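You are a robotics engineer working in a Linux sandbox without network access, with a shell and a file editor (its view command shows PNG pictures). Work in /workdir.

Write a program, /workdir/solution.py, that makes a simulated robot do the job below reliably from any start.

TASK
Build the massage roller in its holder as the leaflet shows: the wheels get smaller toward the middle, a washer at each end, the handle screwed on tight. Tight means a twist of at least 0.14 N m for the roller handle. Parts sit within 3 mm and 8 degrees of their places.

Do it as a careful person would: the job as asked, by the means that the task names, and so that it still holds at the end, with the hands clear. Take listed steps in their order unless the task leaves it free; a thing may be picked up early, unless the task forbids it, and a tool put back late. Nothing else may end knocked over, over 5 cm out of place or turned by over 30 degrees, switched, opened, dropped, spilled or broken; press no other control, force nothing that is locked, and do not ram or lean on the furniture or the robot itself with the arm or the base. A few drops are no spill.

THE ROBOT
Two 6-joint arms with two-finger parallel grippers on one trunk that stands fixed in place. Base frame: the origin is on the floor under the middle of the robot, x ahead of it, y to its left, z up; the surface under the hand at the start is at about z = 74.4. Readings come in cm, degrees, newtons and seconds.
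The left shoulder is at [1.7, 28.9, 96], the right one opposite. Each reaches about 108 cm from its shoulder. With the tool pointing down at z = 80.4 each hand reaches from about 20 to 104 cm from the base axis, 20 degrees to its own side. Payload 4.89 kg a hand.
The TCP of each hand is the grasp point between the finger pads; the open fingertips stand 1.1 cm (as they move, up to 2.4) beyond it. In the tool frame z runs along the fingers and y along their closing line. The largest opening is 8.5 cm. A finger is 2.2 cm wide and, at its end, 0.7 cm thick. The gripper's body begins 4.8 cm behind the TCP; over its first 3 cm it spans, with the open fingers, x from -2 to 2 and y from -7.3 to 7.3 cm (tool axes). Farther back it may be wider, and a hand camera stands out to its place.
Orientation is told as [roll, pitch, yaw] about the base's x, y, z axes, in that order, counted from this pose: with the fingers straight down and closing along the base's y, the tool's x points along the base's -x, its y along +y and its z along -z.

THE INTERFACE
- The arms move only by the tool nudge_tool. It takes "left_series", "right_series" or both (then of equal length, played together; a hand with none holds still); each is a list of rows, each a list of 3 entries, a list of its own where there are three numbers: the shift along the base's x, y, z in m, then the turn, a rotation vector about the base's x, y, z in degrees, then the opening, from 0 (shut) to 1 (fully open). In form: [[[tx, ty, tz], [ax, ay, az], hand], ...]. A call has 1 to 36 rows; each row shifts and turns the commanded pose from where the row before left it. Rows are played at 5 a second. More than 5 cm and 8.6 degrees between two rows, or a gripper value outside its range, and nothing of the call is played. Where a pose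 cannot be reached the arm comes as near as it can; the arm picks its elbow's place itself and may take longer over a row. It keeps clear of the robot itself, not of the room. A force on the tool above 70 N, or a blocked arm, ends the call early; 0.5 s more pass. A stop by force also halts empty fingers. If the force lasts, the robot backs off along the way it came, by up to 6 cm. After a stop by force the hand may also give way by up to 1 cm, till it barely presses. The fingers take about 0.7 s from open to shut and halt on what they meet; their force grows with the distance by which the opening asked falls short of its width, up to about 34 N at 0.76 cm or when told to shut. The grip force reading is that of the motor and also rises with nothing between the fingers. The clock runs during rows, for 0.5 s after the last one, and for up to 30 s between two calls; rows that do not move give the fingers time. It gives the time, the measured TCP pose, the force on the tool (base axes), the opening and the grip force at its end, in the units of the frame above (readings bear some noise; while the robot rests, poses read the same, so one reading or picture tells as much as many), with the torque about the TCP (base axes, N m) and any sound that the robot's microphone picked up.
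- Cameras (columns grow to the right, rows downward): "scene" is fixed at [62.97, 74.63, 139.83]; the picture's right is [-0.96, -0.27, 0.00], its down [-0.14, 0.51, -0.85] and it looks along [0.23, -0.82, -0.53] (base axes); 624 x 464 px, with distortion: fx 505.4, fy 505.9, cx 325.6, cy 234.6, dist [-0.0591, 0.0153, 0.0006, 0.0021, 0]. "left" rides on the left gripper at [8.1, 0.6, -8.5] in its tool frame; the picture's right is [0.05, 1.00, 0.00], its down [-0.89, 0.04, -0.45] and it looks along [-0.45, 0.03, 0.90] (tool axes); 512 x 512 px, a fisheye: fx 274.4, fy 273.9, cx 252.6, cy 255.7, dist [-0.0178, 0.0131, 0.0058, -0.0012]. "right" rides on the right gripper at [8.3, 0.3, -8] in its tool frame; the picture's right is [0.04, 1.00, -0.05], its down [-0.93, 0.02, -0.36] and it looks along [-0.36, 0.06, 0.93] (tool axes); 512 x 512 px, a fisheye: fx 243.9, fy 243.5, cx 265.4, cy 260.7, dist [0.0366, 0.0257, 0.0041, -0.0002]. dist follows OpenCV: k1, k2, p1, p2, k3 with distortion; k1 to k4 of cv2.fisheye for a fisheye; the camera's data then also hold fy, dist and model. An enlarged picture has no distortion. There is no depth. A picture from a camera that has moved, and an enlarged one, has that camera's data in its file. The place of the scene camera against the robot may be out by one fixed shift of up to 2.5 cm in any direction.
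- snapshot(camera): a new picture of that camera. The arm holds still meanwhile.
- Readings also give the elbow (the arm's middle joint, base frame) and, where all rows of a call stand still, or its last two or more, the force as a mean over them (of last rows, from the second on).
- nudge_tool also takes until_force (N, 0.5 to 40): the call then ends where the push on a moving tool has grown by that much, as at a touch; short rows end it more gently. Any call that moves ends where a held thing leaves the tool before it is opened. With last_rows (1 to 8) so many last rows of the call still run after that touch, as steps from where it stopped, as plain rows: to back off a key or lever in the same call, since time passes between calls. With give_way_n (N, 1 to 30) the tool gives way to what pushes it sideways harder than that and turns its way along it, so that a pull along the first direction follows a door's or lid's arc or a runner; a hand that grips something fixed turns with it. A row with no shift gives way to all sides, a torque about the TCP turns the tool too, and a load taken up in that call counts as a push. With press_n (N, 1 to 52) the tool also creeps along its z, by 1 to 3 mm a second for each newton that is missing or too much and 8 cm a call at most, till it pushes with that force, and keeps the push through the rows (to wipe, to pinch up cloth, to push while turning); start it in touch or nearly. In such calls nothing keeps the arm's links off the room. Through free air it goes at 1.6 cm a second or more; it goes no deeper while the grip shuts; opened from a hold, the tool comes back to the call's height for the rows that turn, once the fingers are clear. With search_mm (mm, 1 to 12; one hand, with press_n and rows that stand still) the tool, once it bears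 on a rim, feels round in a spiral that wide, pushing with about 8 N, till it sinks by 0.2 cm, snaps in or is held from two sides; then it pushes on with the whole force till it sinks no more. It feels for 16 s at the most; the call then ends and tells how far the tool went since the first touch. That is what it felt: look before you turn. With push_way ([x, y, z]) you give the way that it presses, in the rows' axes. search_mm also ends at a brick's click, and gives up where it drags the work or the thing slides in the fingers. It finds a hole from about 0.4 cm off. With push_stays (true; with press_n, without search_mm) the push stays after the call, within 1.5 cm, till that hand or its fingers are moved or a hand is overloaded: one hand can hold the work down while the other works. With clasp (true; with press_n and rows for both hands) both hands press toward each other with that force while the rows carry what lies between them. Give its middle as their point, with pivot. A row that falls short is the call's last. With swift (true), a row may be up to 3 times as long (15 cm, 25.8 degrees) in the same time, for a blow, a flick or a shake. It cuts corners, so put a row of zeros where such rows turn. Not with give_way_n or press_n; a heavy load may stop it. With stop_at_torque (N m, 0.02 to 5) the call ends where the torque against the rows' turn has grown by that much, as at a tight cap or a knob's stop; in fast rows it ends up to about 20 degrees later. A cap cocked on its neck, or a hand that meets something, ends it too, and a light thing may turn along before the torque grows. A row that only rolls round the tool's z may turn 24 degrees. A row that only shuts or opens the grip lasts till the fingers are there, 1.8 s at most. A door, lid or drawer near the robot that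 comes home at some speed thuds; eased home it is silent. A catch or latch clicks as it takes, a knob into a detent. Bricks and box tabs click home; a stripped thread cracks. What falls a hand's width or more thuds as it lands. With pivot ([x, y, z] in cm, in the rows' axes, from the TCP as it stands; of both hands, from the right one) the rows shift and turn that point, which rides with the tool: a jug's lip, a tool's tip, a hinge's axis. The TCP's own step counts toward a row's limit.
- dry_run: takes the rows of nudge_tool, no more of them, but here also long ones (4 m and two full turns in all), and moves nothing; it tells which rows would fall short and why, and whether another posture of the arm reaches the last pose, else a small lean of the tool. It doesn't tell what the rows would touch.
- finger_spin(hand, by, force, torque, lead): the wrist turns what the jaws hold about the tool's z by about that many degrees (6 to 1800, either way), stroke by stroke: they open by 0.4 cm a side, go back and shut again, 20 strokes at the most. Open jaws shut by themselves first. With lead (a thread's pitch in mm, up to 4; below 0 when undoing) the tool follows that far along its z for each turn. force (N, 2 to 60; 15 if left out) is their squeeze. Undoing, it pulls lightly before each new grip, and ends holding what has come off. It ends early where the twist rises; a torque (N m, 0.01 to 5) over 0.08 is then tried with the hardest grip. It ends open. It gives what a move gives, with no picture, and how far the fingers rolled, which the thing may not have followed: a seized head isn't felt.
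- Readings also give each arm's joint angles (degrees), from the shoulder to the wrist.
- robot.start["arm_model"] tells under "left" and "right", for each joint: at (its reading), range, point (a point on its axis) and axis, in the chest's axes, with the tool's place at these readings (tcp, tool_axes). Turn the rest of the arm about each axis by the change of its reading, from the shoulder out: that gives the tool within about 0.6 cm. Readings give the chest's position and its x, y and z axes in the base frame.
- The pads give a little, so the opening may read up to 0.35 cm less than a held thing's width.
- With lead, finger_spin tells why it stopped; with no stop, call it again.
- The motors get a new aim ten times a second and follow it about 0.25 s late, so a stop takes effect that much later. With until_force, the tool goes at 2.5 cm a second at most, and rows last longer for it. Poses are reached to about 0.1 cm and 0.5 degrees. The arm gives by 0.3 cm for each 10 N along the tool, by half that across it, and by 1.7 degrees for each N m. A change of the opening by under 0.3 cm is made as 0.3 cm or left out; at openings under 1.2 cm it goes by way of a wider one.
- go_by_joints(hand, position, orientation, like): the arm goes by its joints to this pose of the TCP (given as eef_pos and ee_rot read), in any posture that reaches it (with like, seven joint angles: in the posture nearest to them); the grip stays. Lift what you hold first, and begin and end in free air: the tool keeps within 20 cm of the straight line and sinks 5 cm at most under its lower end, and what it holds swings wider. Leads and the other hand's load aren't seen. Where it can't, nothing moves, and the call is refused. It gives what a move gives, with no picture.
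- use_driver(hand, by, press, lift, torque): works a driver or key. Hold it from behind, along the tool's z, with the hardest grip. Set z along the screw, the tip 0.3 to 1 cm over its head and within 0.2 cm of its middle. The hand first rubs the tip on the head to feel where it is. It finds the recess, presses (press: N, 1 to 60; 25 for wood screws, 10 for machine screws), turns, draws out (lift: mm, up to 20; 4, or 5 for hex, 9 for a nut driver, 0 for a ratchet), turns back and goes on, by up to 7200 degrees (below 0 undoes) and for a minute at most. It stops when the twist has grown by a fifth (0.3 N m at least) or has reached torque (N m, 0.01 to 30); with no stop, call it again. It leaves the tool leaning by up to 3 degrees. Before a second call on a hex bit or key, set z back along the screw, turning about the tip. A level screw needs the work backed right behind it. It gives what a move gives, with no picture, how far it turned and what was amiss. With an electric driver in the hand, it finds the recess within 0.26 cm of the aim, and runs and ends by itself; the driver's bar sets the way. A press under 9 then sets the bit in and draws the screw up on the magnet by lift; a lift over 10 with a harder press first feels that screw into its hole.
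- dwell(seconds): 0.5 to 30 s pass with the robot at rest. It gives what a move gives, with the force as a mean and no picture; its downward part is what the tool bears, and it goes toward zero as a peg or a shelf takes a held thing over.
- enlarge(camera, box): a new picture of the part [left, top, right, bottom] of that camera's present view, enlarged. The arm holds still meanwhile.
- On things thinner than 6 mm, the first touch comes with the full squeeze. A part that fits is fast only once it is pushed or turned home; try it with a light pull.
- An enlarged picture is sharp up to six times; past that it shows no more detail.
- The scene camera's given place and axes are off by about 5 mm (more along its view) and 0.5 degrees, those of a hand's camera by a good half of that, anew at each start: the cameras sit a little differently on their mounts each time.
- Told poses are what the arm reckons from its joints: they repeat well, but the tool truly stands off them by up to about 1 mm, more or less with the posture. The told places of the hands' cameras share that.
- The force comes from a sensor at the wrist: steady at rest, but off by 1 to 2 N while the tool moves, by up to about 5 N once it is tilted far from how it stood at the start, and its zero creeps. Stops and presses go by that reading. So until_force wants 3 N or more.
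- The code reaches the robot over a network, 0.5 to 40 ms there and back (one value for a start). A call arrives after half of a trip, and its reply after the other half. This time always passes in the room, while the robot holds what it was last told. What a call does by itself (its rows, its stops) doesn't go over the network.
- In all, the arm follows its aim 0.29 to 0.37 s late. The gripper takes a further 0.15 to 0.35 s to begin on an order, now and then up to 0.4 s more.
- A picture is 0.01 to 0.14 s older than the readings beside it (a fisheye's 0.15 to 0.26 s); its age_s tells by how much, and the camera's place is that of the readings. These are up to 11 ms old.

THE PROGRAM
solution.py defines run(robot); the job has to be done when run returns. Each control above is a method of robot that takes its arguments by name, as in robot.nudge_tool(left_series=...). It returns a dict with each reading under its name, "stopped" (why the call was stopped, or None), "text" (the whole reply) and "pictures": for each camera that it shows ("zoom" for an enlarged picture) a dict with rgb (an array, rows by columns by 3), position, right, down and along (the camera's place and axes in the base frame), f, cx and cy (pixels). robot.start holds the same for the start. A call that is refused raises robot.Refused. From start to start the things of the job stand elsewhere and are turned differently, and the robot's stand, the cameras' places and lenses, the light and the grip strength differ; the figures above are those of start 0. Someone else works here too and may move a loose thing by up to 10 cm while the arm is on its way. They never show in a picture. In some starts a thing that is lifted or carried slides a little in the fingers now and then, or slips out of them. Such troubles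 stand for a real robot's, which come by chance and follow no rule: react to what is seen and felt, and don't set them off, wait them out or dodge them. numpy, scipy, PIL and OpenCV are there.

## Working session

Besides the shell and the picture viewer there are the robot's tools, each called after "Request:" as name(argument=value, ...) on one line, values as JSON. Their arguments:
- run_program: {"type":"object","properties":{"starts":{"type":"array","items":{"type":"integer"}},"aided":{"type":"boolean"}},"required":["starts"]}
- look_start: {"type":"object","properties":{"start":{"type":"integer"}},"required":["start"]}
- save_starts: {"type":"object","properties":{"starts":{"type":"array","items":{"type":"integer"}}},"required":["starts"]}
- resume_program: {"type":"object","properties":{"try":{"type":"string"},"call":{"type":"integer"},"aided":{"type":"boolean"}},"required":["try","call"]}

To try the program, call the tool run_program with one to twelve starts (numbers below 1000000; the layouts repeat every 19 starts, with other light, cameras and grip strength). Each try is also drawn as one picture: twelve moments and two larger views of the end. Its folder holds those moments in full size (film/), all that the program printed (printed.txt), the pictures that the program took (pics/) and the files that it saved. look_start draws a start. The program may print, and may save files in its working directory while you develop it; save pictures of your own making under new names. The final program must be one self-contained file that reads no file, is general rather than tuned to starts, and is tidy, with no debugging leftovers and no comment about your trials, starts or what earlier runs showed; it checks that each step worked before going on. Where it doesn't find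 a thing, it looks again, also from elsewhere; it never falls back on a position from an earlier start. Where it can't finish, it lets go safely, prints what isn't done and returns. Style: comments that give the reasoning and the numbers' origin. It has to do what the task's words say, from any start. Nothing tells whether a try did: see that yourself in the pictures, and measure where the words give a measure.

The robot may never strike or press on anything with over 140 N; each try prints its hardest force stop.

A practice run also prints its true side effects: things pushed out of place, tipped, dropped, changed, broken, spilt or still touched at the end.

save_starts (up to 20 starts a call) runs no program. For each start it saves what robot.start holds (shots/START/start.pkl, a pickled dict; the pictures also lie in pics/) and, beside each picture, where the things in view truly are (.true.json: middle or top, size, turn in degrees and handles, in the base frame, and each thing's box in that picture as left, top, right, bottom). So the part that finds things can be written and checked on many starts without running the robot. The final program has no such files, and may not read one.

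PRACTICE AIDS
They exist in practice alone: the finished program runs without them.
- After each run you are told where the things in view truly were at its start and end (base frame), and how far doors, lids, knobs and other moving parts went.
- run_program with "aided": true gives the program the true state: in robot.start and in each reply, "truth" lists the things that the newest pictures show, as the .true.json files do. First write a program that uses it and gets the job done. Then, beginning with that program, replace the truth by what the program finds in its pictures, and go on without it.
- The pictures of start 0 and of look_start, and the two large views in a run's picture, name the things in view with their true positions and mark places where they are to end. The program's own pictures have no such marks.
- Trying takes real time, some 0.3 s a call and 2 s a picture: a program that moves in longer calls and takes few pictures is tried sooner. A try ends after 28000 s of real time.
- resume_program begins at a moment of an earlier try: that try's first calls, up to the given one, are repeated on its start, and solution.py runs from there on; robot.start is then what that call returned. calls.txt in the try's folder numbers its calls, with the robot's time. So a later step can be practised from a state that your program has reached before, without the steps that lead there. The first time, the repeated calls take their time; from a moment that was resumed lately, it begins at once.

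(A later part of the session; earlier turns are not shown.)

```bash
cd /workdir; ls; ls runs | tail -20; grep PRINT runs/015_start3/log.txt | cut -c1-220; echo ------; grep PRINT runs/015_start7/log.txt | cut -c1-220
```

```text
data
dev
pics
runs
shots
solution.py
start0
012_start3
012_start4
012_start5
012_start9
013_start1
013_start11
013_start15
013_start18
013_start2
013_start5
014_start3
014_start4
014_start6
014_start7
015_start10
015_start12
015_start3
015_start4
015_start6
015_start7
PRINT Trying again: the large toothed wheel is no longer under the hand.
PRINT Trying again: dropped.
PRINT Trying again: the small smooth wheel is not on the rod.
PRINT Trying again: dropped.
PRINT Trying again: the small toothed wheel is not on the rod.
PRINT Trying again: the small toothed wheel stood on edge.
PRINT Trying again: dropped.
PRINT Trying again: the large smooth wheel is not on the rod.
PRINT Trying again: the large toothed wheel slipped out of the fingers.
PRINT Trying again: dropped.
PRINT Trying again: the handle has been moved.
PRINT Trying again: the handle has been moved.
PRINT Trying again: the handle has been moved.
PRINT Trying again: the handle has been moved.
PRINT Trying again: the handle is no longer where it was.
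PRINT Trying again: the handle is no longer where it was.
PRINT Trying again: the handle is no longer where it was.
PRINT Trying again: the handle is no longer where it was.
PRINT Trying again: the handle is no longer where it was.
PRINT Trying again: the handle is no longer where it was.
------
PRINT Trying again: dropped.
PRINT Trying again: the small smooth wheel is not on the rod.
PRINT Trying again: dropped.
PRINT Trying again: the small toothed wheel is not on the rod.
PRINT Trying again: dropped.
PRINT Trying again: the large smooth wheel is not on the rod.
PRINT Trying again: the large smooth wheel stood on edge.
PRINT Trying again: the large toothed wheel is no longer under the hand.
PRINT Trying again: dropped.
PRINT Trying again: the large toothed wheel is not on the rod.
PRINT Trying again: dropped.
PRINT Trying again: the washer is not on the rod.
PRINT Trying again: the right hand has no room or reach there.
PRINT Trying again: the handle is no longer where it was.
PRINT Trying again: the right hand has no room or reach there.
PRINT Trying again: the handle is no longer where it was.
PRINT Trying again: the handle is no longer where it was.
PRINT Trying again: the right hand has no room or reach there.
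PRINT Trying again: the handle is no longer where it was.
PRINT Trying again: the right hand has no room or reach there.
PRINT Trying again: the handle is no longer where it was.
PRINT Trying again: the handle is no longer where it was.
```

```bash
cd /workdir; sed -n 1,520p dev/src.py
```

```text
"""Build the massage roller: thread two washers and eight wheels on the axle, screw the handle on.

Wheels and washers are taken with the hand leaning by 40 degrees. The hand's camera then stands
right above the part and looks down its hole, the rod passes the palm, and both arms reach the rod.
The handle is first stood on its bored end, so that it can be taken from above and spun.

Lengths are in cm and angles in degrees, in the base frame unless said otherwise.
"""
from dataclasses import dataclass, replace

import cv2
import numpy as np
from scipy import ndimage, optimize, signal
from scipy.spatial.transform import Rotation


@dataclass(frozen=True)
class Kind:
    name: str
    radius: float
    thickness: float


# Measured sizes of a middling kit. A kit is larger or smaller as a whole; its scale is found
# from the height of the rod.
WASHER = Kind("washer", 1.49, 0.76)
LARGE_TOOTHED = Kind("large toothed wheel", 2.72, 1.44)
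LARGE_SMOOTH = Kind("large smooth wheel", 2.49, 1.44)
SMALL_TOOTHED = Kind("small toothed wheel", 2.14, 1.44)
SMALL_SMOOTH = Kind("small smooth wheel", 1.90, 1.44)
HOLE_RADII = (0.41, 0.58)          # spans the bore and the rim of its chamfer
HANDLE_LENGTH, HANDLE_FLATS, HANDLE_CORNERS = 6.73, 2.50, 2.89
BORE_RADII = (0.34, 0.50)          # spans the bore, which is in one end of the handle only
MAT_HALF = np.array([13.0, 29.85])
MAT_THICKNESS = 0.75
HOLDER_RADIUS, HOLDER_HEIGHT = 2.85, 3.47
HOLDER_AHEAD = 2.87                # of the mat's middle
SHOULDER_HEIGHT, TIP_HEIGHT = 7.12, 21.58   # of the axle, above the mat
TIP_RADII = (0.23, 0.35)           # spans the rod's bright end face inside its chamfer
LEAD_IN = 0.73                     # the handle slips on so far before its thread takes
PITCH_MM, THREAD_TURNS = 1.25, 3.5

# The leaflet's order from the bottom up: the wheels get smaller toward the middle.
LOWER_HALF = [WASHER, LARGE_TOOTHED, LARGE_SMOOTH, SMALL_TOOTHED, SMALL_SMOOTH]
ORDER = LOWER_HALF + LOWER_HALF[::-1]

# The task asks for 0.14 N m; the wrist's reading scatters by some 0.03, the pads slip at 0.45.
TWIST_ASKED, TWIST_PROVED = 0.25, 0.2

ROWS_PER_CALL = 36
FULL_OPENING = 8.5
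LEAN = 40.0           # the camera is 9.2 beside and 10.6 behind a pad's corner: this puts it on top
FINGER_ROOM = 0.9     # opening beyond a disc's width; its place is known to about 0.1
HANDLE_OPENING = HANDLE_CORNERS + 1.8
PAD = np.array([0.0, 0.0, 1.4])   # tool frame: between the pads, 1 short of the shut fingertips
TOUCH = 4.0           # N; the force reading is off by up to 2 N while the tool moves
TABLE_GUESS = 74.4    # the stated rough height of the work surface
ATTEMPTS = 10
UP = np.array([0.0, 0.0, 1.0])
LEVEL = np.eye(3)[:2]


class Setback(Exception):
    """A step did not work out; the job goes on from a fresh look."""


class GiveUp(Exception):
    """The job cannot be finished."""


def level(angle):
    """Level unit vector(s) at this angle from the base's x."""
    angle = np.radians(angle)
    return np.stack([np.cos(angle), np.sin(angle), np.zeros_like(angle)], -1)


def at_height(point, z):
    return np.array([point[0], point[1], z])


def apart(a, b):
    """Distance of two points as seen from above."""
    return float(np.hypot(a[0] - b[0], a[1] - b[1]))


def hops(rings):
    """Level offsets for finding a hole, nearest first: the rod's chamfer catches from about 1 mm."""
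    return [np.zeros(3)] + [0.13 * ring * level(60 * k / ring) for ring in range(1, rings + 1) for k in range(6 * ring)]


def fingertip(width):
    """How far the fingertips stand beyond the TCP: 2.4 shut and 1.1 open, on a 5.7 cm link."""
    return np.sqrt(5.7 ** 2 - (width / 2 - 0.6) ** 2) - 3.27


# ---------------------------------------------------------------------------------------------
# Pictures
# ---------------------------------------------------------------------------------------------

class View:
    """A picture with its camera. mount_error is a shift and a turn (radians) in camera axes."""

    def __init__(self, picture, mount_error):
        self.picture = picture
        self.mount_error = mount_error

    def camera(self):
        told = np.array([self.picture[axis] for axis in ("right", "down", "along")])
        place = self.picture["position"] + self.mount_error[:3] @ told
        return place, Rotation.from_rotvec(self.mount_error[3:]).as_matrix() @ told

    def pixels(self, points):
        lens = self.picture
        place, axes = self.camera()
        local = (points - place) @ axes.T
        if lens.get("model") == "fisheye":
            aside = np.hypot(local[..., 0], local[..., 1]) + 1e-9
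            angle = np.arctan2(aside, local[..., 2])
            gain = angle * np.polyval([*lens["dist"][::-1], 1], angle ** 2) / aside
        else:
            gain = 1 / np.maximum(local[..., 2], 1e-3)
        focal = [lens["f"], lens.get("fy", lens["f"])]
        return local[..., :2] * gain[..., None] * focal + [lens["cx"], lens["cy"]]

    def shows(self, points):
        pixels = self.pixels(points)
        return ((pixels >= 0) & (pixels < self.picture["rgb"].shape[1::-1])).all(-1)

    def colours(self, points):
        """Log colours at a 2-D array of points: shadow and exposure then only add a constant."""
        rgb = cv2.remap(self.picture["rgb"].astype(np.float32), self.pixels(points).astype(np.float32),
                        None, cv2.INTER_LINEAR, borderMode=cv2.BORDER_REPLICATE)
        return np.log(rgb + 12)   # the offset tames the grain in dark places

    def plan(self, middle, half, step, plane=LEVEL):
        """The square about middle in this plane, as if seen face on: points and colours."""
        ticks = np.arange(-round(half / step), round(half / step) + 1) * step
        points = middle + np.stack(np.meshgrid(ticks, ticks, indexing="ij"), -1) @ plane
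        return points, self.colours(points)

    def slide(self, point, z):
        """The point at height z that shows at the same pixel."""
        place = self.camera()[0]
        return place + (point - place) * (z - place[2]) / (point[2] - place[2])


@dataclass
class Disc:
    """A loose wheel or washer; place is the middle of its upper face."""
    kind: Kind
    place: np.ndarray


@dataclass
class Patch:
    """A thing's outline from above. axis is its long way; corner is that of a hexagon."""
    place: np.ndarray
    length: float
    width: float
    axis: float
    corner: float

    @property
    def standing(self):
        return self.length < 1.5 * self.width   # the handle has 1.15 standing and 2.3 lying

    def headings(self, turn):
        """Headings that close on the standing handle's flats (turn 0) or corners (turn 30)."""
        return (self.corner + turn) % 60 + np.arange(0, 360, 60)


def warmth(colours):
    """Red over blue: against the table, wood has 0.2 and more, a washer 0, the mat about -0.2."""
    return colours[..., 0] - colours[..., 2]


def is_wood(colours, neutral):
    return (warmth(colours) - neutral > 0.2) & (colours[..., 0] > np.log(60))   # not the black fingers


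def slope(image, blur):
    """The gradient as complex numbers, for each channel."""
    blur = (blur, blur, 0)
    return ndimage.gaussian_filter(image, blur, (1, 0, 0)) + 1j * ndimage.gaussian_filter(image, blur, (0, 1, 0))


def ring_votes(field, radius, fold):
    """For each pixel, how well the field points away from it on a ring (radius in pixels)."""
    ticks = np.arange(-int(radius + 3), int(radius + 3) + 1)
    offset = ticks[:, None] + 1j * ticks
    weight = np.exp(-(abs(offset) - radius) ** 2)
    kernel = weight * np.exp(-1j * fold * np.angle(-offset)) / weight.sum()
    return signal.fftconvolve(field, kernel, "same").real


def find_circle(view, guess, radii, search, bright, plane=LEVEL):
    """Middle of the most complete circle near guess that is brighter (or darker) inside, or None."""
    step = radii[1] / 40
    sign = -1 if bright else 1
    points, colours = view.plan(guess, search + 1.15 * radii[1], step, plane)
    field = sign * slope(colours, 1.2).mean(-1)
    field /= abs(field) + 0.01   # faint and strong edges count alike, the grain does not
    tried = np.arange(radii[0], radii[1], step)
    votes = np.array([ring_votes(field, radius / step, 1) for radius in tried])
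    votes[:, np.linalg.norm(points - guess, axis=-1) > search] = 0
    k, i, j = np.unravel_index(votes.argmax(), votes.shape)
    if votes[k, i, j] < 0.62:    # a whole circle has about 0.9, stray edges up to 0.5
        return None
    # Refine on the steepest place along each of 72 spokes.
    spokes = level(np.arange(0, 360, 5))[:, :2]
    along = tried[k] + np.arange(-16, 17) * step / 4
    profile = view.colours(points[i, j] + along[:, None, None] * (spokes @ plane)).mean(-1)
    edge = along[(sign * ndimage.gaussian_filter1d(np.exp(profile), 4, 0, 1, mode="nearest")).argmax(0)]
    fit = optimize.least_squares(lambda p: spokes @ p[:2] + p[2] - edge, [0, 0, tried[k]],
                                 loss="cauchy", f_scale=step)
    return points[i, j] + fit.x[:2] @ plane


def disc_kind(view, middle, neutral):
    """Which part has its hole at middle, or None. neutral is the table's warmth in this camera."""
    radii = np.arange(0.7, 3.4, 0.03)
    colours = view.colours(middle + radii[:, None, None] * level(np.arange(128) * 360 / 128))
    if colours[radii < 1.1].std((0, 1)).mean() > 0.2:   # a part's face is even: 0.15 at most
        return None
    # A low percentile over the spokes leaves out neighbours and the flank that shows at a slant.
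    warm = np.percentile(warmth(colours), 40, axis=1)
    face, ground = np.median(warm[radii < 1.2]), np.median(warm[radii > 3.1])
    if warm.max() - neutral < 0.13:   # glare may grey a wheel's face, but not its rim
        shade = np.median(colours.mean(-1), axis=1)
        white = shade[radii < 1.2].mean() > max(shade[radii > 1.7].mean() - 0.05, np.log(100))
        return WASHER if white else None
    radius = radii[np.argmax((warm < (face + ground) / 2) & (radii > 1.2))]
    if not 1.65 < radius < 3.0:
        return None
    # Eleven to fifteen teeth ripple the brightness round the rim.
    rim = colours.mean(-1)[(radii > 0.75 * radius) & (radii < radius)].mean(0)
    toothed = np.linalg.norm(np.fft.rfft(rim)[10:33]) / 64 > 0.055   # 0.08 and more; smooth under 0.04
    kinds = (LARGE_TOOTHED, SMALL_TOOTHED) if toothed else (LARGE_SMOOTH, SMALL_SMOOTH)
    return min(kinds, key=lambda kind: abs(0.96 * kind.radius - radius))   # rounded rims read small


def find_discs(view, middle, half, neutral):
    """Wheels and washers in the square about middle, found by the round edge of their holes."""
    step = 0.07
    points, colours = view.plan(middle, half, step)
    field = slope(colours, 1)
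    field = (field ** 2).sum(-1) / ((abs(field) ** 2).sum(-1) + 0.0012)   # squared: either contrast
    votes = ring_votes(field, 0.48 / step, 2)
    peaks = (votes == ndimage.maximum_filter(votes, 21)) & (votes > 0.67)  # holes have 0.75 and more
    found = [Disc(disc_kind(view, place, neutral), place) for place in points[peaks]]
    return [disc for disc in found if disc.kind]


def find_patches(view, points, mask, known):
    """The compact patches of a mask over a level plan, leaving out the known circles."""
    for place, radius in known:
        middle, rim = (view.slide(point, points[0, 0, 2]) for point in (place, place + radius * level(0)))
        mask = mask & (np.linalg.norm(points - middle, axis=-1) > apart(middle, rim))
    brush = cv2.getStructuringElement(cv2.MORPH_ELLIPSE, (int(0.25 / apart(points[0, 0], points[0, 1])) * 2 + 1,) * 2)
    mask = cv2.morphologyEx(mask.astype(np.uint8), cv2.MORPH_OPEN, brush)
    found = []
    for contour in cv2.findContours(mask, cv2.RETR_EXTERNAL, cv2.CHAIN_APPROX_NONE)[0]:
        outline = points[contour[:, 0, 1], contour[:, 0, 0], :2].astype(np.float32)
        centre, (length, width), axis = cv2.minAreaRect(outline)
        if length < width:
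            length, width, axis = width, length, axis + 90
        if cv2.contourArea(outline) > 0.62 * length * width:   # a hexagon fills 0.75, an ellipse 0.79
            spoke = (outline - centre) @ [1, 1j]
            corner = np.angle((spoke ** 6).sum(), deg=True) / 6
            found.append(Patch(at_height(centre, points[0, 0, 2]), length, width, axis, corner))
    return found


def find_handles(view, middle, half, neutral, known):
    """Patches of wood that may be the handle, likeliest first."""
    points, colours = view.plan(middle, half, half / 200)
    patches = find_patches(view, points, is_wood(ndimage.gaussian_filter(colours, (1, 1, 0)), neutral), known)
    return sorted((patch for patch in patches if 2.3 < patch.width < 4.6 and patch.length < 9.5),
                  key=lambda patch: abs(patch.length - HANDLE_LENGTH) + 2 * abs(patch.width - HANDLE_CORNERS))


def has_bore(view, face, plane):
    return find_circle(view, face, BORE_RADII, 1.2, bright=False, plane=plane) is not None


def mat_outline(view, middle, half):
    """Outline points of the largest teal patch. The mat fills a third to a half of the square."""
    points, colours = view.plan(middle, half, half / 200)
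    teal = ndimage.gaussian_filter(colours[..., 1] + colours[..., 2] - 2 * colours[..., 0], 1)
    band = (abs(points[..., 0] - middle[0]) < 21) & view.shows(points)
    table, mat = np.percentile(teal[band], [30, 82])
    mask = cv2.morphologyEx(((teal > (table + mat) / 2) & band).astype(np.uint8), cv2.MORPH_OPEN, np.ones((7, 7)))
    contours = cv2.findContours(mask, cv2.RETR_EXTERNAL, cv2.CHAIN_APPROX_SIMPLE)[0]
    if not contours:
        return np.zeros((0, 2), np.float32)
    contour = max(contours, key=cv2.contourArea)
    return points[contour[:, 0, 1], contour[:, 0, 0], :2].astype(np.float32)


@dataclass
class Mat:
    """The work board: the middle of its top, and the direction of its short side."""
    middle: np.ndarray
    ahead: float

    @staticmethod
    def around(outline, z):
        """The mat that has this outline, or None if the size is not the mat's."""
        if len(outline) < 4:
            return None
        centre, size, angle = cv2.minAreaRect(outline)
        if size[0] > size[1]:
            size, angle = size[::-1], angle + 90
        if np.abs(np.array(size) / (2 * MAT_HALF) - 1).max() > 0.13:
            return None
        return Mat(at_height(centre, z), (angle + 90) % 180 - 90)

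    @property
    def z(self):
        return self.middle[2]

    def point(self, ahead, left):
        return self.middle + ahead * level(self.ahead) + left * level(self.ahead + 90)

    def local(self, points):
        return (points - self.middle) @ level(np.array([self.ahead, self.ahead + 90])).T


# ---------------------------------------------------------------------------------------------
# Arms
# ---------------------------------------------------------------------------------------------

TOOL_DOWN = np.diag([-1.0, 1.0, -1.0])


@dataclass(frozen=True)
class Pose:
    """heading: the side on which the camera stands out. lean: the wrist's lean away from that side.

    Headings run through one turn from the arm's bearing, where the wrist has its stop.
    """
    tcp: np.ndarray
    heading: float
    lean: float

    @staticmethod
    def placing(tool_point, place, heading, lean):
        """The pose that brings this point of the tool to that place."""
        return Pose(place - Pose(place, heading, lean).axes @ tool_point, heading, lean)

    @property
    def axes(self):
        return Rotation.from_euler("ZY", [self.heading - 180, self.lean], degrees=True).as_matrix() @ TOOL_DOWN

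    @property
    def numbers(self):
        return [*self.tcp, self.heading, self.lean]

    def shifted(self, shift):
        return replace(self, tcp=self.tcp + shift)

    def no_lower_than(self, z):
        return self.shifted(UP * max(0.0, z - self.tcp[2]))

    def steps_to(self, goal, step):
        """Poses along the straight way, within a row's limits of 5 cm and 8.6 degrees."""
        shift, turn, tip = goal.tcp - self.tcp, goal.heading - self.heading, goal.lean - self.lean
        count = int(max(np.linalg.norm(shift) / step, np.hypot(turn, tip) / 7)) + 1
        return [Pose(self.tcp + t * shift, self.heading + t * turn, self.lean + t * tip)
                for t in np.arange(1, count + 1) / count]


class Arm:
    # From the arm model: TCP to wrist, the wrist's short link, the hand's offset from the arm's
    # plane, and upper arm plus forearm (81.7) less a margin against the stretched elbow.
    HAND, LINK, OFFSET, SPAN = 24.2, 10.0, 13.4, 81.2

    def __init__(self, robot, side):
        self.robot, self.side = robot, side
        self.inward = 1 if side == "right" else -1
        self.easy_heading = 180 - 135 * self.inward   # fingers ahead and inward, wrist outside
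        self.inward_heading = 180 - 80 * self.inward  # fingers inward: the wrist stays high at any lean
        self.pivot = np.add(robot.start["chest position"], robot.start["arm_model"][side]["point"][0])
        self.read(robot.start)
        self.opening = FULL_OPENING
        self.load = None            # what the fingers hold
        self.lens = robot.start["pictures"][side]
        self.camera_place = (self.lens["position"] - self.pose.tcp) @ self.axes
        self.camera_axes = {axis: self.lens[axis] @ self.axes for axis in ("right", "down", "along")}
        self.mount_error = np.zeros(6)
        self.neutral = 0.0          # the table's warmth in this camera
        self.tip = None             # the rod's tip and the mat's height by this arm's own reckoning
        self.mat_z = None

    def read(self, reply):
        tcp = np.array(reply[self.side + "_eef_pos"])
        self.axes = Rotation.from_euler("xyz", reply[self.side + "_ee_rot"], degrees=True).as_matrix() @ TOOL_DOWN
        heading = np.degrees(np.arctan2(self.axes[1, 1], self.axes[0, 1])) + 90
        bearing = self.bearing(tcp - self.HAND * self.axes[:, 2])
        lean = np.degrees(np.arctan2(self.axes[2, 0], -self.axes[2, 2]))
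        self.pose = Pose(tcp, bearing + (heading - bearing) % 360, lean)
        self.width = reply[self.side + "_gripper_width"]
        self.twist = reply[self.side + "_ft_torque"][2]
        return reply

    def where(self, tool_point):
        return self.pose.tcp + self.axes @ tool_point

    def bearing(self, wrist):
        """The direction of the arm's plane with the wrist at this place."""
        x, y, _ = wrist - self.pivot
        return np.degrees(np.arctan2(y, x) - self.inward * np.arcsin(min(1.0, self.OFFSET / np.hypot(x, y))))

    def wrist(self, pose):
        """The wrist's two joints for this pose, or None if the arm cannot take it."""
        x, _, z = pose.axes.T
        outer = pose.tcp - self.HAND * z
        bearing = self.bearing(outer)
        link = np.cross(z, level(bearing + 90))
        if np.linalg.norm(link) < 0.25:   # the wrist's axes would nearly line up
            return None
        link /= np.linalg.norm(link)
        out = outer - self.LINK * link - self.pivot
        # The last joint stops 5 degrees short of where the camera points straight away from the arm.
        if x @ link > np.cos(np.radians(8)) or not 0 < pose.heading - bearing < 360:
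            return None
        if np.hypot(out @ level(bearing), out[2]) > self.SPAN:
            return None
        return np.array([outer, self.pivot + out])

    def askew(self, grasps):
        """These grasps, a little turned where the wrist's stop is in the way: the fingers square things up."""
        return [replace(pose, heading=pose.heading + turn) for pose in grasps
                for turn in ([-10, 10] if self.wrist(pose) is None else [0])]

    def hull(self, pose, width):
        """Middles and radii of balls that cover the hand and the wrist, or None out of reach."""
        wrist = self.wrist(pose)
        if wrist is None:
            return None
        end, half = fingertip(width), width / 2
        finger = [(x, half + 0.38 + 0.08 * back, end - back, 0.4 + 0.08 * back)
                  for x in (-0.75, 0, 0.75) for back in (0.35, 1.2, 2.0, 2.8)]
        finger += [(0, half + 1.4, end - 4.6, 1.7), (0, half + 1.8, end - 6.2, 2.0),
                   (0, 5.2, -6.5, 2.3), (0, 1.8, -6.5, 2.3)]
        body = [(0, 0, z, 4.3) for z in (-11, -15, -19)] + [(-4.2, 0, -8.4, 2.3)]
        camera = [(*(self.camera_place + [0.5, 0, -1.2]), 2.4)]
        balls = np.array(finger + [(x, -y, z, r) for x, y, z, r in finger] + body + camera)
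        return np.vstack([pose.tcp + balls[:, :3] @ pose.axes.T, wrist]), np.append(balls[:, 3], [6.5, 6.5])

    def play(self, rows, **options):
        opening = float(np.clip(self.opening / FULL_OPENING, 0, 1))
        series = [[(shift / 100).tolist(), turn.tolist(), opening] for shift, turn in rows]
        reply = self.read(self.robot.nudge_tool(**{self.side + "_series": series}, **options))
        if self.load and ("left the tool" in (reply["stopped"] or "") or self.width < self.load.width - 0.8):
            name, self.load = self.load.name, None
            raise Setback(f"the {name} slipped out of the fingers")
        return reply

    def hold_still(self, rows, **options):
        return self.play([(np.zeros(3), np.zeros(3))] * rows, **options)

    def follow(self, goals, step, **options):
        """Go through these poses in straight lines. Gives the reason if the way ended early."""
        poses = []
        for start, goal in zip([self.pose, *goals], goals):
            if goal is goals[-1] or not np.allclose(start.numbers, goal.numbers):
                poses += start.steps_to(goal, step)
        for first in range(0, len(poses), ROWS_PER_CALL):
            rows, tcp, axes = [], self.pose.tcp, self.axes
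            for pose in poses[first:first + ROWS_PER_CALL]:
                turn = Rotation.from_matrix(pose.axes @ axes.T).as_rotvec(degrees=True)
                rows.append((pose.tcp - tcp, turn))
                tcp, axes = pose.tcp, pose.axes
            stopped = self.play(rows, **options)["stopped"]
            if stopped:
                return stopped
        return None

    def move(self, *goals):
        stopped = self.follow(goals, 3.5)
        if stopped or np.linalg.norm(self.pose.tcp - goals[-1].tcp) > 0.6:
            raise Setback(f"the {self.side} arm did not get there: {stopped}")

    def feel(self, goal, force=TOUCH, step=0.3):
        """Creep toward goal. True if something was touched on the way."""
        return self.follow([goal], step, until_force=force) is not None

    def land(self, pose, above, below):
        """Go down to a touch that is expected near pose: briskly at first, gently in this range."""
        if self.pose.tcp[2] > pose.tcp[2] + above + 0.3 and self.feel(pose.shifted(above * UP), 6, step=0.5):
            return True
        return self.feel(pose.shifted(-below * UP), step=0.15)

    def grip(self, opening):
        self.opening = opening
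        self.hold_still(2)

    def let_go(self):
        self.load = None
        self.grip(min(FULL_OPENING, self.width + 1.6))

    def snapshot(self):
        self.hold_still(1)   # a picture is up to 0.26 s old: it must be of the arm at rest
        return View(self.robot.snapshot(camera=self.side)["pictures"][self.side], self.mount_error)

    def look(self, middle, half):
        """An enlarged picture of everything within half of middle."""
        self.hold_still(1)
        now = {axis: self.axes @ way for axis, way in self.camera_axes.items()}
        now = View({**self.lens, **now, "position": self.where(self.camera_place)}, self.mount_error)
        pixels = now.pixels(middle + half * level(np.arange(0, 360, 30)))
        low, high = pixels.min(0), pixels.max(0)
        size = np.array(self.lens["rgb"].shape[1::-1])
        reach = np.clip((high - low).max() / 2, size.min() / 12, size.min() / 2 - 1)   # six times at most
        centre = np.clip((low + high) / 2, reach, size - 1 - reach)
        box = [int(round(edge)) for edge in (*(centre - reach), *(centre + reach))]
        return View(self.robot.enlarge(camera=self.side, box=box)["pictures"]["zoom"], self.mount_error)
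```

```bash
cd /workdir; sed -n 520,900p dev/src.py
```

```text
@dataclass
class Load:
    """A held thing: the width it was gripped at, and its middle (tool frame) and outer radius."""
    name: str
    width: float
    middle: np.ndarray
    radius: float
    height: float    # of its middle when it is put down as it is held


# ---------------------------------------------------------------------------------------------
# The job
# ---------------------------------------------------------------------------------------------

class Job:
    def __init__(self, robot):
        self.robot = robot
        self.arms = [Arm(robot, "left"), Arm(robot, "right")]
        self.working = set()     # arms that are out over the mat
        self.mat = None
        self.tip = None
        self.scale = 1.0
        self.discs = []          # loose wheels and washers, as last seen
        self.tried = []          # places from which a disc was to be taken
        self.handle = None
        self.missed_rod = False  # the handle has come down beside the rod's tip before
        self.threaded = 0        # parts known to be on the rod
        self.in_doubt = False    # whether the next part may be on it as well
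        self.handle_on = False
        self.tight = False

    # ----- Room to move -----

    def seat(self, count):
        """Height of the top of a stack of so many parts, against the rod's tip."""
        return self.scale * (SHOULDER_HEIGHT + sum(kind.thickness for kind in ORDER[:count]) - TIP_HEIGHT)

    def off_mat(self, points):
        """How far beyond the mat's edge; below zero on the mat."""
        return (abs(self.mat.local(points)) - self.scale * MAT_HALF).max(-1)

    def on_table(self, place):
        """The table ends about 5 before the mat; what shows beyond that lies on the floor."""
        return self.mat.local(place)[0] > -MAT_HALF[0] - 5 and self.off_mat(place) < 20

    def posts(self, but=None):
        """Everything on the table as upright cylinders: x, y, top, radius."""
        vague = 1.0 * all(arm.tip is None for arm in self.arms)   # till the rod has been measured
        stack = self.tip + UP * self.seat(self.threaded + self.in_doubt)
        posts = [(*self.tip, 0.6 + vague), (*stack, HOLDER_RADIUS + vague)]
        if self.handle_on:
            posts.append((*(self.tip + UP * (HANDLE_LENGTH - LEAD_IN)), 1.5))
        posts += [(*disc.place, self.scale * disc.kind.radius) for disc in self.discs if disc is not but]
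        handle = self.handle
        if handle and handle is not but:
            top = self.mat.z + self.scale * (HANDLE_LENGTH if handle.standing else HANDLE_FLATS)
            for along in [0] if handle.standing else (-2.3, -1.15, 0, 1.15, 2.3):
                posts.append((*at_height(handle.place + along * level(handle.axis), top), 1.5))
        return np.array(posts)

    def clearance(self, middles, radii, but=None):
        posts = self.posts(but)
        aside = np.linalg.norm(middles[:, None, :2] - posts[:, :2], axis=-1) - posts[:, 3]
        above = middles[:, None, 2] - posts[:, 2]
        return float((np.hypot(np.maximum(aside, 0), np.maximum(above, 0)) - radii[:, None]).min())

    def behind(self, middles, radii):
        """How far these balls stand out toward the leaflet, which leans back behind the mat."""
        slant = 0.45 * (middles[:, 2] - self.mat.z)
        return float((self.mat.local(middles)[:, 0] + radii - slant).max() - MAT_HALF[0])

    def is_free(self, arm, pose, width=None):
        hull = arm.hull(pose, width or arm.opening or arm.width)
        if hull is None:
            return False
        middles, radii = hull
        if self.behind(middles, radii) > max(3, self.behind(pose.tcp[None], 6)):   # only the fingers may
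            return False
        if arm.load:
            middles = np.vstack([middles, pose.tcp + pose.axes @ arm.load.middle])
            radii = np.append(radii, arm.load.radius)
        return self.clearance(middles, radii) > 0.9

    def parking(self, arm):
        """Beside the mat's near corner and above the rod, out of the other arm's way."""
        return Pose(self.mat.middle + [-18, -36 * arm.inward, 30], arm.easy_heading, 10.0)

    def travel(self, arm, goal):
        """Up, across and down, as low as the way is free. A load rises to a high goal only at the end."""
        hub = self.mat.point(-5, -24 * arm.inward) + 28 * UP
        target = replace(goal, tcp=at_height(goal.tcp, self.mat.z)) if arm.load else goal
        for by_hub in (False, True):   # half a turn of the wrist needs an upright hand, well in reach
            for height in (6.5, 8, 10, 13, 19, 25, 28, 31):
                first, last = (pose.no_lower_than(self.mat.z + height) for pose in (arm.pose, target))
                between = [Pose(hub, np.clip(pose.heading, 70, 290), 0.0) for pose in (first, last) if by_hub]
                route = [first, *between, last, last.no_lower_than(goal.tcp[2])]
                if all(self.is_free(arm, pose) for a, b in zip(route, route[1:]) for pose in a.steps_to(b, 1.5)):
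                    arm.move(*route, goal)
                    return
        raise Setback(f"no free way for the {arm.side} arm")

    def park(self, arm):
        if arm in self.working:
            self.travel(arm, self.parking(arm))
            self.working.remove(arm)

    def call(self, arm):
        """Give this arm the mat to itself."""
        for other in self.arms:
            if other is not arm:
                self.park(other)
        self.working.add(arm)
        return arm

    def arm_for(self, place):
        """The arm on this side of the rod, which never has to reach across it."""
        return self.arms[0] if place[1] > self.tip[1] else self.arms[1]

    def rated(self, arm, poses, width=FULL_OPENING, but=None, rise=0.0):
        """The poses that can be reached from rise above, best first: much room, little turning."""
        usual = arm.pose.heading if arm.load else arm.easy_heading
        rated = []
        for pose in poses:
            hull = arm.hull(pose, width)
            if hull is None or not self.is_free(arm, pose.shifted(UP * rise), width):
                continue
            middles, radii = hull
            bulky = radii > 1   # all but the fingers' ends; they are less exact and get more margin
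            room = self.clearance(middles, radii + 0.3 * bulky + 0.7 * (radii > 2.2), but)
            if room < -0.25 or (middles[:, 2] - radii)[bulky].min() < self.mat.z + 0.5:
                continue
            sunk = middles[:, 2] - radii < self.mat.z - 0.1
            if sunk.any():   # fingers that go down to the table should miss the mat's edge
                gaps = np.hypot(self.off_mat(middles).clip(0), (middles[:, 2] - self.mat.z).clip(0))
                room = min(room, (gaps + self.off_mat(middles).clip(max=0) - radii)[sunk].min())
            # A millimetre of room is worth a turn of 70 degrees, till there are 6.
            turns = abs(pose.heading - usual) / 90 + 2 * (pose.lean != LEAN)
            cost = turns - 8 * min(room, 0.6) + max(self.behind(*hull) - 2, 0)
            rated.append((cost, pose))
        return [pose for _, pose in sorted(rated, key=lambda entry: entry[0])]

    def easiest(self, arm, poses, *args, **options):
        poses = self.rated(arm, poses, *args, **options)
        if not poses:
            raise Setback(f"the {arm.side} hand has no room or reach there")
        return poses[0]

    def look_down(self, arm, place, height, half):
        """A picture from straight above place."""
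        arm.opening = FULL_OPENING
        poses = [Pose.placing(arm.camera_place, place + UP * height, heading, LEAN) for heading in range(0, 361, 15)]
        self.travel(arm, self.easiest(arm, poses))
        return arm.look(place, half)

    def free_spots(self, arm, room):
        """Places well on the mat, on this arm's side, with this much room; the handiest first."""
        spots = [self.mat.point(ahead, -arm.inward * aside) for ahead in range(-8, 9, 2) for aside in range(10, 25, 2)]
        spots.sort(key=lambda spot: apart(spot, self.mat.point(-7, -11 * arm.inward)))
        return [spot for spot in spots if self.clearance(spot[None], np.zeros(1)) > room]

    # ----- Finding things -----

    def overhead(self, arm, place):
        """The camera 40 above place; with this small lean the fingers hide nothing near it."""
        return Pose.placing(arm.camera_place, place + 40 * UP, arm.easy_heading, 10.0)

    def find_mat(self):
        """Find the mat roughly. The work lies ahead, about between the hands."""
        between = np.array([76, np.mean([arm.pose.tcp[1] for arm in self.arms]), TABLE_GUESS + MAT_THICKNESS])
        self.working.update(self.arms)
        for shift in ([0, 0, 0], [-6, 10, 0], [-6, -10, 0], [4, 0, 0]):
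            for arm in self.arms:
                arm.move(self.overhead(arm, between + shift + [0, -20 * arm.inward, 0]))
            for arm in self.arms:
                self.mat = Mat.around(mat_outline(arm.snapshot(), between + shift, 48), between[2])
                if self.mat:
                    self.tip = self.mat.point(HOLDER_AHEAD, 0) + UP * TIP_HEIGHT
                    return
        raise GiveUp("the work board was not found")

    def calibrate(self, arm):
        """Measure the rod's tip and the camera's mounting error together, from several sides.

        The tip's bright face and the holder's white top are sharp circles, one above the other.
        """
        self.call(arm).opening = FULL_OPENING
        tip, holder = self.tip, at_height(self.tip, self.mat.z + self.scale * HOLDER_HEIGHT)
        back = at_height(arm.pivot - tip, 0) / apart(arm.pivot, tip)
        sightings = []

        def misfit(unknown):
            error, rise = unknown[:6], unknown[8] - arm.mat_z
            marks = [unknown[6:9], at_height(unknown[9:], arm.mat_z + rise * HOLDER_HEIGHT / TIP_HEIGHT)]
            misses = [(View(view.picture, error).pixels(marks[mark]) - pixel) / view.picture["f"]
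                      * np.linalg.norm(marks[mark] - view.picture["position"]) for view, mark, pixel in sightings]
            # Sightings are good to 0.2 mm; the mount is off by about 3 mm and 0.3 degrees.
            return np.concatenate([np.ravel(misses) / 0.02, error[:3] / 0.3, error[3:] / 0.005])

        for turn, lean, aside in ((0, LEAN, 0), (0, LEAN, 5), (80, 30, 3), (30, 5, 3), (0, 55, 0)):
            # Where the arm is stretched, a pose nearer to the easy one has to do.
            poses = [Pose.placing(arm.camera_place, tip + 18 * UP + aside * back,
                                  arm.easy_heading + arm.inward * (10 + share * turn), LEAN + share * (lean - LEAN))
                     for share in np.linspace(1, 0, 11)]
            pose = next((pose for pose in poses if self.is_free(arm, pose)), None)
            if pose is None:
                continue
            self.travel(arm, pose)
            view = arm.look(tip, 5.5)
            foot = find_circle(view, holder, (0.9 * HOLDER_RADIUS, 1.1 * HOLDER_RADIUS), 4, bright=True)
            if foot is None:
                continue
            top = find_circle(view, at_height(foot, tip[2]), TIP_RADII, 0.8, bright=True)
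            if top is None:
                continue
            if not sightings:
                tip, holder = top, foot
            sightings += [(view, 0, view.pixels(top)), (view, 1, view.pixels(foot))]
        if len(sightings) < 8:
            raise Setback("the rod was not seen from enough sides")
        fit = optimize.least_squares(misfit, np.concatenate([arm.mount_error, tip, holder[:2]]),
                                     loss="soft_l1", f_scale=2, x_scale="jac")
        if np.abs(fit.fun).max() > 6:
            raise Setback("the sightings of the rod disagree")
        arm.mount_error = fit.x[:6]
        self.tip = arm.tip = fit.x[6:9]
        self.scale = np.mean([each.tip[2] - each.mat_z for each in self.arms if each.tip is not None]) / TIP_HEIGHT

    def sight_tip(self, arm):
        tip = find_circle(self.look_down(arm, arm.tip, 18, 2.5), arm.tip, TIP_RADII, 1.5, bright=True)
        if tip is None:
            raise Setback("the rod's tip was not seen")
        self.tip = arm.tip = tip

    def measure_mat(self):
        """The mat's place, each camera's colour cast, and where the parts lie."""
        places = [self.mat.point(0, -16 * arm.inward) for arm in self.arms]
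        views = [self.overview(arm, place) for arm, place in zip(self.arms, places)]
        mat = Mat.around(np.vstack([mat_outline(view, place, 22) for view, place in zip(views, places)]), self.mat.z)
        if mat is None:
            raise Setback("the mat's outline was not clear")
        self.mat, self.discs, self.handle = mat, [], None
        for arm, view, place in zip(self.arms, views, places):
            points, colours = view.plan(place, 18, 0.3)
            arm.neutral = float(np.median(warmth(colours)[abs(self.off_mat(points) - 2) < 1]))
            self.note(arm, view, place, 22)

    def touch_mat(self):
        """The mat's height by touch: a washer leaves the fingers only a millimetre or two to spare."""
        width = 2.0
        corner = np.array([-1.1, 0, fingertip(width)])
        for arm in self.arms:
            self.call(arm).opening = width
            poses = [Pose.placing(corner, spot, arm.easy_heading + arm.inward * turn, LEAN)
                     for spot in self.free_spots(arm, 2.0) for turn in (0, 30, 60)]
            pose = self.easiest(arm, poses, width + 2, rise=5)
            self.travel(arm, pose.shifted(5 * UP))
            if not arm.land(pose, 1.5, 2.5):
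                raise Setback("the mat was not felt where it was seen")
            arm.mat_z = arm.where(corner)[2]
            arm.move(pose.shifted(6 * UP))
        heights = [arm.mat_z for arm in self.arms]
        if np.ptp(heights) > 0.4:   # half a washer
            raise Setback("a finger came down on something that lies on the mat")
        self.mat = replace(self.mat, middle=at_height(self.mat.middle, np.mean(heights)))
        self.tip = self.mat.point(HOLDER_AHEAD, 0) + UP * TIP_HEIGHT

    def overview(self, arm, place):
        self.call(arm)
        arm.opening = FULL_OPENING
        pose = self.overhead(arm, place)
        while arm.wrist(pose) is None and pose.tcp[0] > 50:   # too far out: look from nearer by
            pose = pose.shifted([-2, 0, 0])
        self.travel(arm, pose)
        return arm.look(place, 23)

    def known(self):
        """Level circles that cover the loose wheels, the holder and the stack."""
        heights = np.linspace(self.mat.z, self.tip[2] + self.seat(self.threaded + self.in_doubt), 20)
        return ([(at_height(self.tip, z), HOLDER_RADIUS + 0.3) for z in heights]
                + [(disc.place, disc.kind.radius + 0.5) for disc in self.discs if disc.kind is not WASHER])

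    def note(self, arm, view, place, half):
        """Enter the loose things that this view shows within half of place; gives the discs."""
        middle = at_height(place, self.mat.z + 1.2)
        found = []
        for disc in find_discs(view, middle, half, arm.neutral):
            ground = self.mat.z - MAT_THICKNESS * (self.off_mat(disc.place) > disc.kind.radius)
            disc.place = view.slide(disc.place, ground + self.scale * disc.kind.thickness)
            # Parts on the rod show along the rod's own image.
            on_rod = min(apart(disc.place, view.slide(at_height(self.tip, z), disc.place[2]))
                         for z in np.linspace(self.mat.z, self.tip[2], 60)) < 1.5
            if self.on_table(disc.place) and not on_rod:
                found.append(disc)
        self.discs = found + [old for old in self.discs if all(
            apart(old.place, new.place) > 0.8 * (old.kind.radius + new.kind.radius) for new in found)]
        for handle in find_handles(view, middle, half, arm.neutral, self.known()):
            if self.on_table(handle.place):
                if self.handle is None or self.off_mat(handle.place) < max(self.off_mat(self.handle.place) + 1, 5):
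                    self.handle = handle
                    break
        return found

    def survey(self, enough):
        """Look the table over afresh, from more and more places, till enough() holds."""
        self.discs, self.handle = [], None
        for ahead, aside in ((0, 16), (-7, 5), (14, 12), (-2, 38), (18, 38)):
            for arm in sorted(self.arms, key=lambda arm: arm not in self.working):
                place = self.mat.point(ahead, -aside * arm.inward)
                self.note(arm, self.overview(arm, place), place, 22)
            if enough():
                return True
        return False

    def loose(self, kind):
        return [disc for disc in self.discs if disc.kind is kind]

    # ----- Taking and putting down -----

    def close_on(self, arm, pose, name, middle, radius, height, widths):
        """Go down round a thing, grip it and lift it. widths: the range that the grip must read."""
        if arm.feel(pose):
            if arm.pose.tcp[2] > pose.tcp[2] + 0.65:
                raise Setback(f"a finger met something beside the {name}")
            arm.move(arm.pose.shifted(0.15 * UP))   # the fingertips come forward as they shut
        arm.grip(0)
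        if not widths[0] < arm.width < widths[1]:
            arm.let_go()
            raise Setback(f"the grip missed the {name}")
        arm.load = Load(name, arm.width, (middle - arm.pose.tcp) @ arm.axes * [1, 0, 1], radius, height)
        arm.move(arm.pose.shifted(4 * UP))

    def lower_onto_mat(self, arm, pose):
        """Set the load down at this pose by touch, let go and rise."""
        self.travel(arm, pose.shifted(3.5 * UP))
        arm.land(pose, 1.0, 1.5)
        place = arm.where(arm.load.middle)
        arm.let_go()
        arm.move(arm.pose.shifted(7 * UP))
        return place

    def put_down(self, arm, lean=None):
        """Put the load on a free part of the mat, as it is held unless a lean is given."""
        load, lean = arm.load, arm.pose.lean if lean is None else lean
        poses = [Pose.placing(load.middle, spot + UP * load.height, heading, lean)
                 for spot in (self.free_spots(arm, load.radius + 2.5) + self.free_spots(arm, load.radius + 0.5))[:16]
                 for heading in (arm.pose.heading, arm.easy_heading, arm.inward_heading)]
        return self.lower_onto_mat(arm, self.easiest(arm, poses, load.width + 2, rise=7))

    # ----- Wheels and washers -----

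    def take_disc(self, disc):
        """Look at the disc again and pick it up. Gives the arm, and whether the grip is fit for threading."""
        arm, kind = self.call(self.arm_for(disc.place)), disc.kind
        view = self.look_down(arm, at_height(disc.place, self.mat.z), 40, 14)
        self.discs = [other for other in self.discs if other is not disc]
        seen = [other for other in self.note(arm, view, disc.place, 13) if other.kind is kind]
        if not seen:
            raise Setback(f"the {kind.name} is no longer where it lay")
        disc = min(seen, key=lambda other: apart(other.place, disc.place))
        radius, thickness = self.scale * kind.radius, self.scale * kind.thickness

        # With its middle past the mat's edge a disc lies on the table, or leans on that edge.
        beyond = self.off_mat(disc.place)
        ground = arm.mat_z - self.scale * MAT_THICKNESS * np.interp(beyond, [0, 0.8 * radius], [0, 1])
        leaning = -0.1 < beyond < radius + 0.2
        # The pads' lowest corners go level with the disc's middle, just clear of the ground.
        corner = np.array([-1.0, 0, fingertip(2 * radius)])
        gap = 0.17 if kind is WASHER else 0.27
        width = 2 * radius + FINGER_ROOM
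        poses = [Pose.placing(corner, at_height(disc.place, ground + gap), heading, lean)
                 for heading in range(-30, 391, 6) for lean in (LEAN, 55.0, 65.0, 20.0)]
        pose = self.easiest(arm, poses, width, but=disc, rise=6)
        arm.opening = width
        self.travel(arm, pose.shifted(4 * UP))
        face = at_height(disc.place, ground + thickness)
        hole = find_circle(arm.look(face, 3), face, HOLE_RADII, 0.6, bright=False)
        if hole is None:
            raise Setback(f"the {kind.name} is no longer under the hand")
        self.discs = [other for other in self.discs if other is not disc]
        # Between teeth the grip reads up to 0.5 less than the diameter.
```

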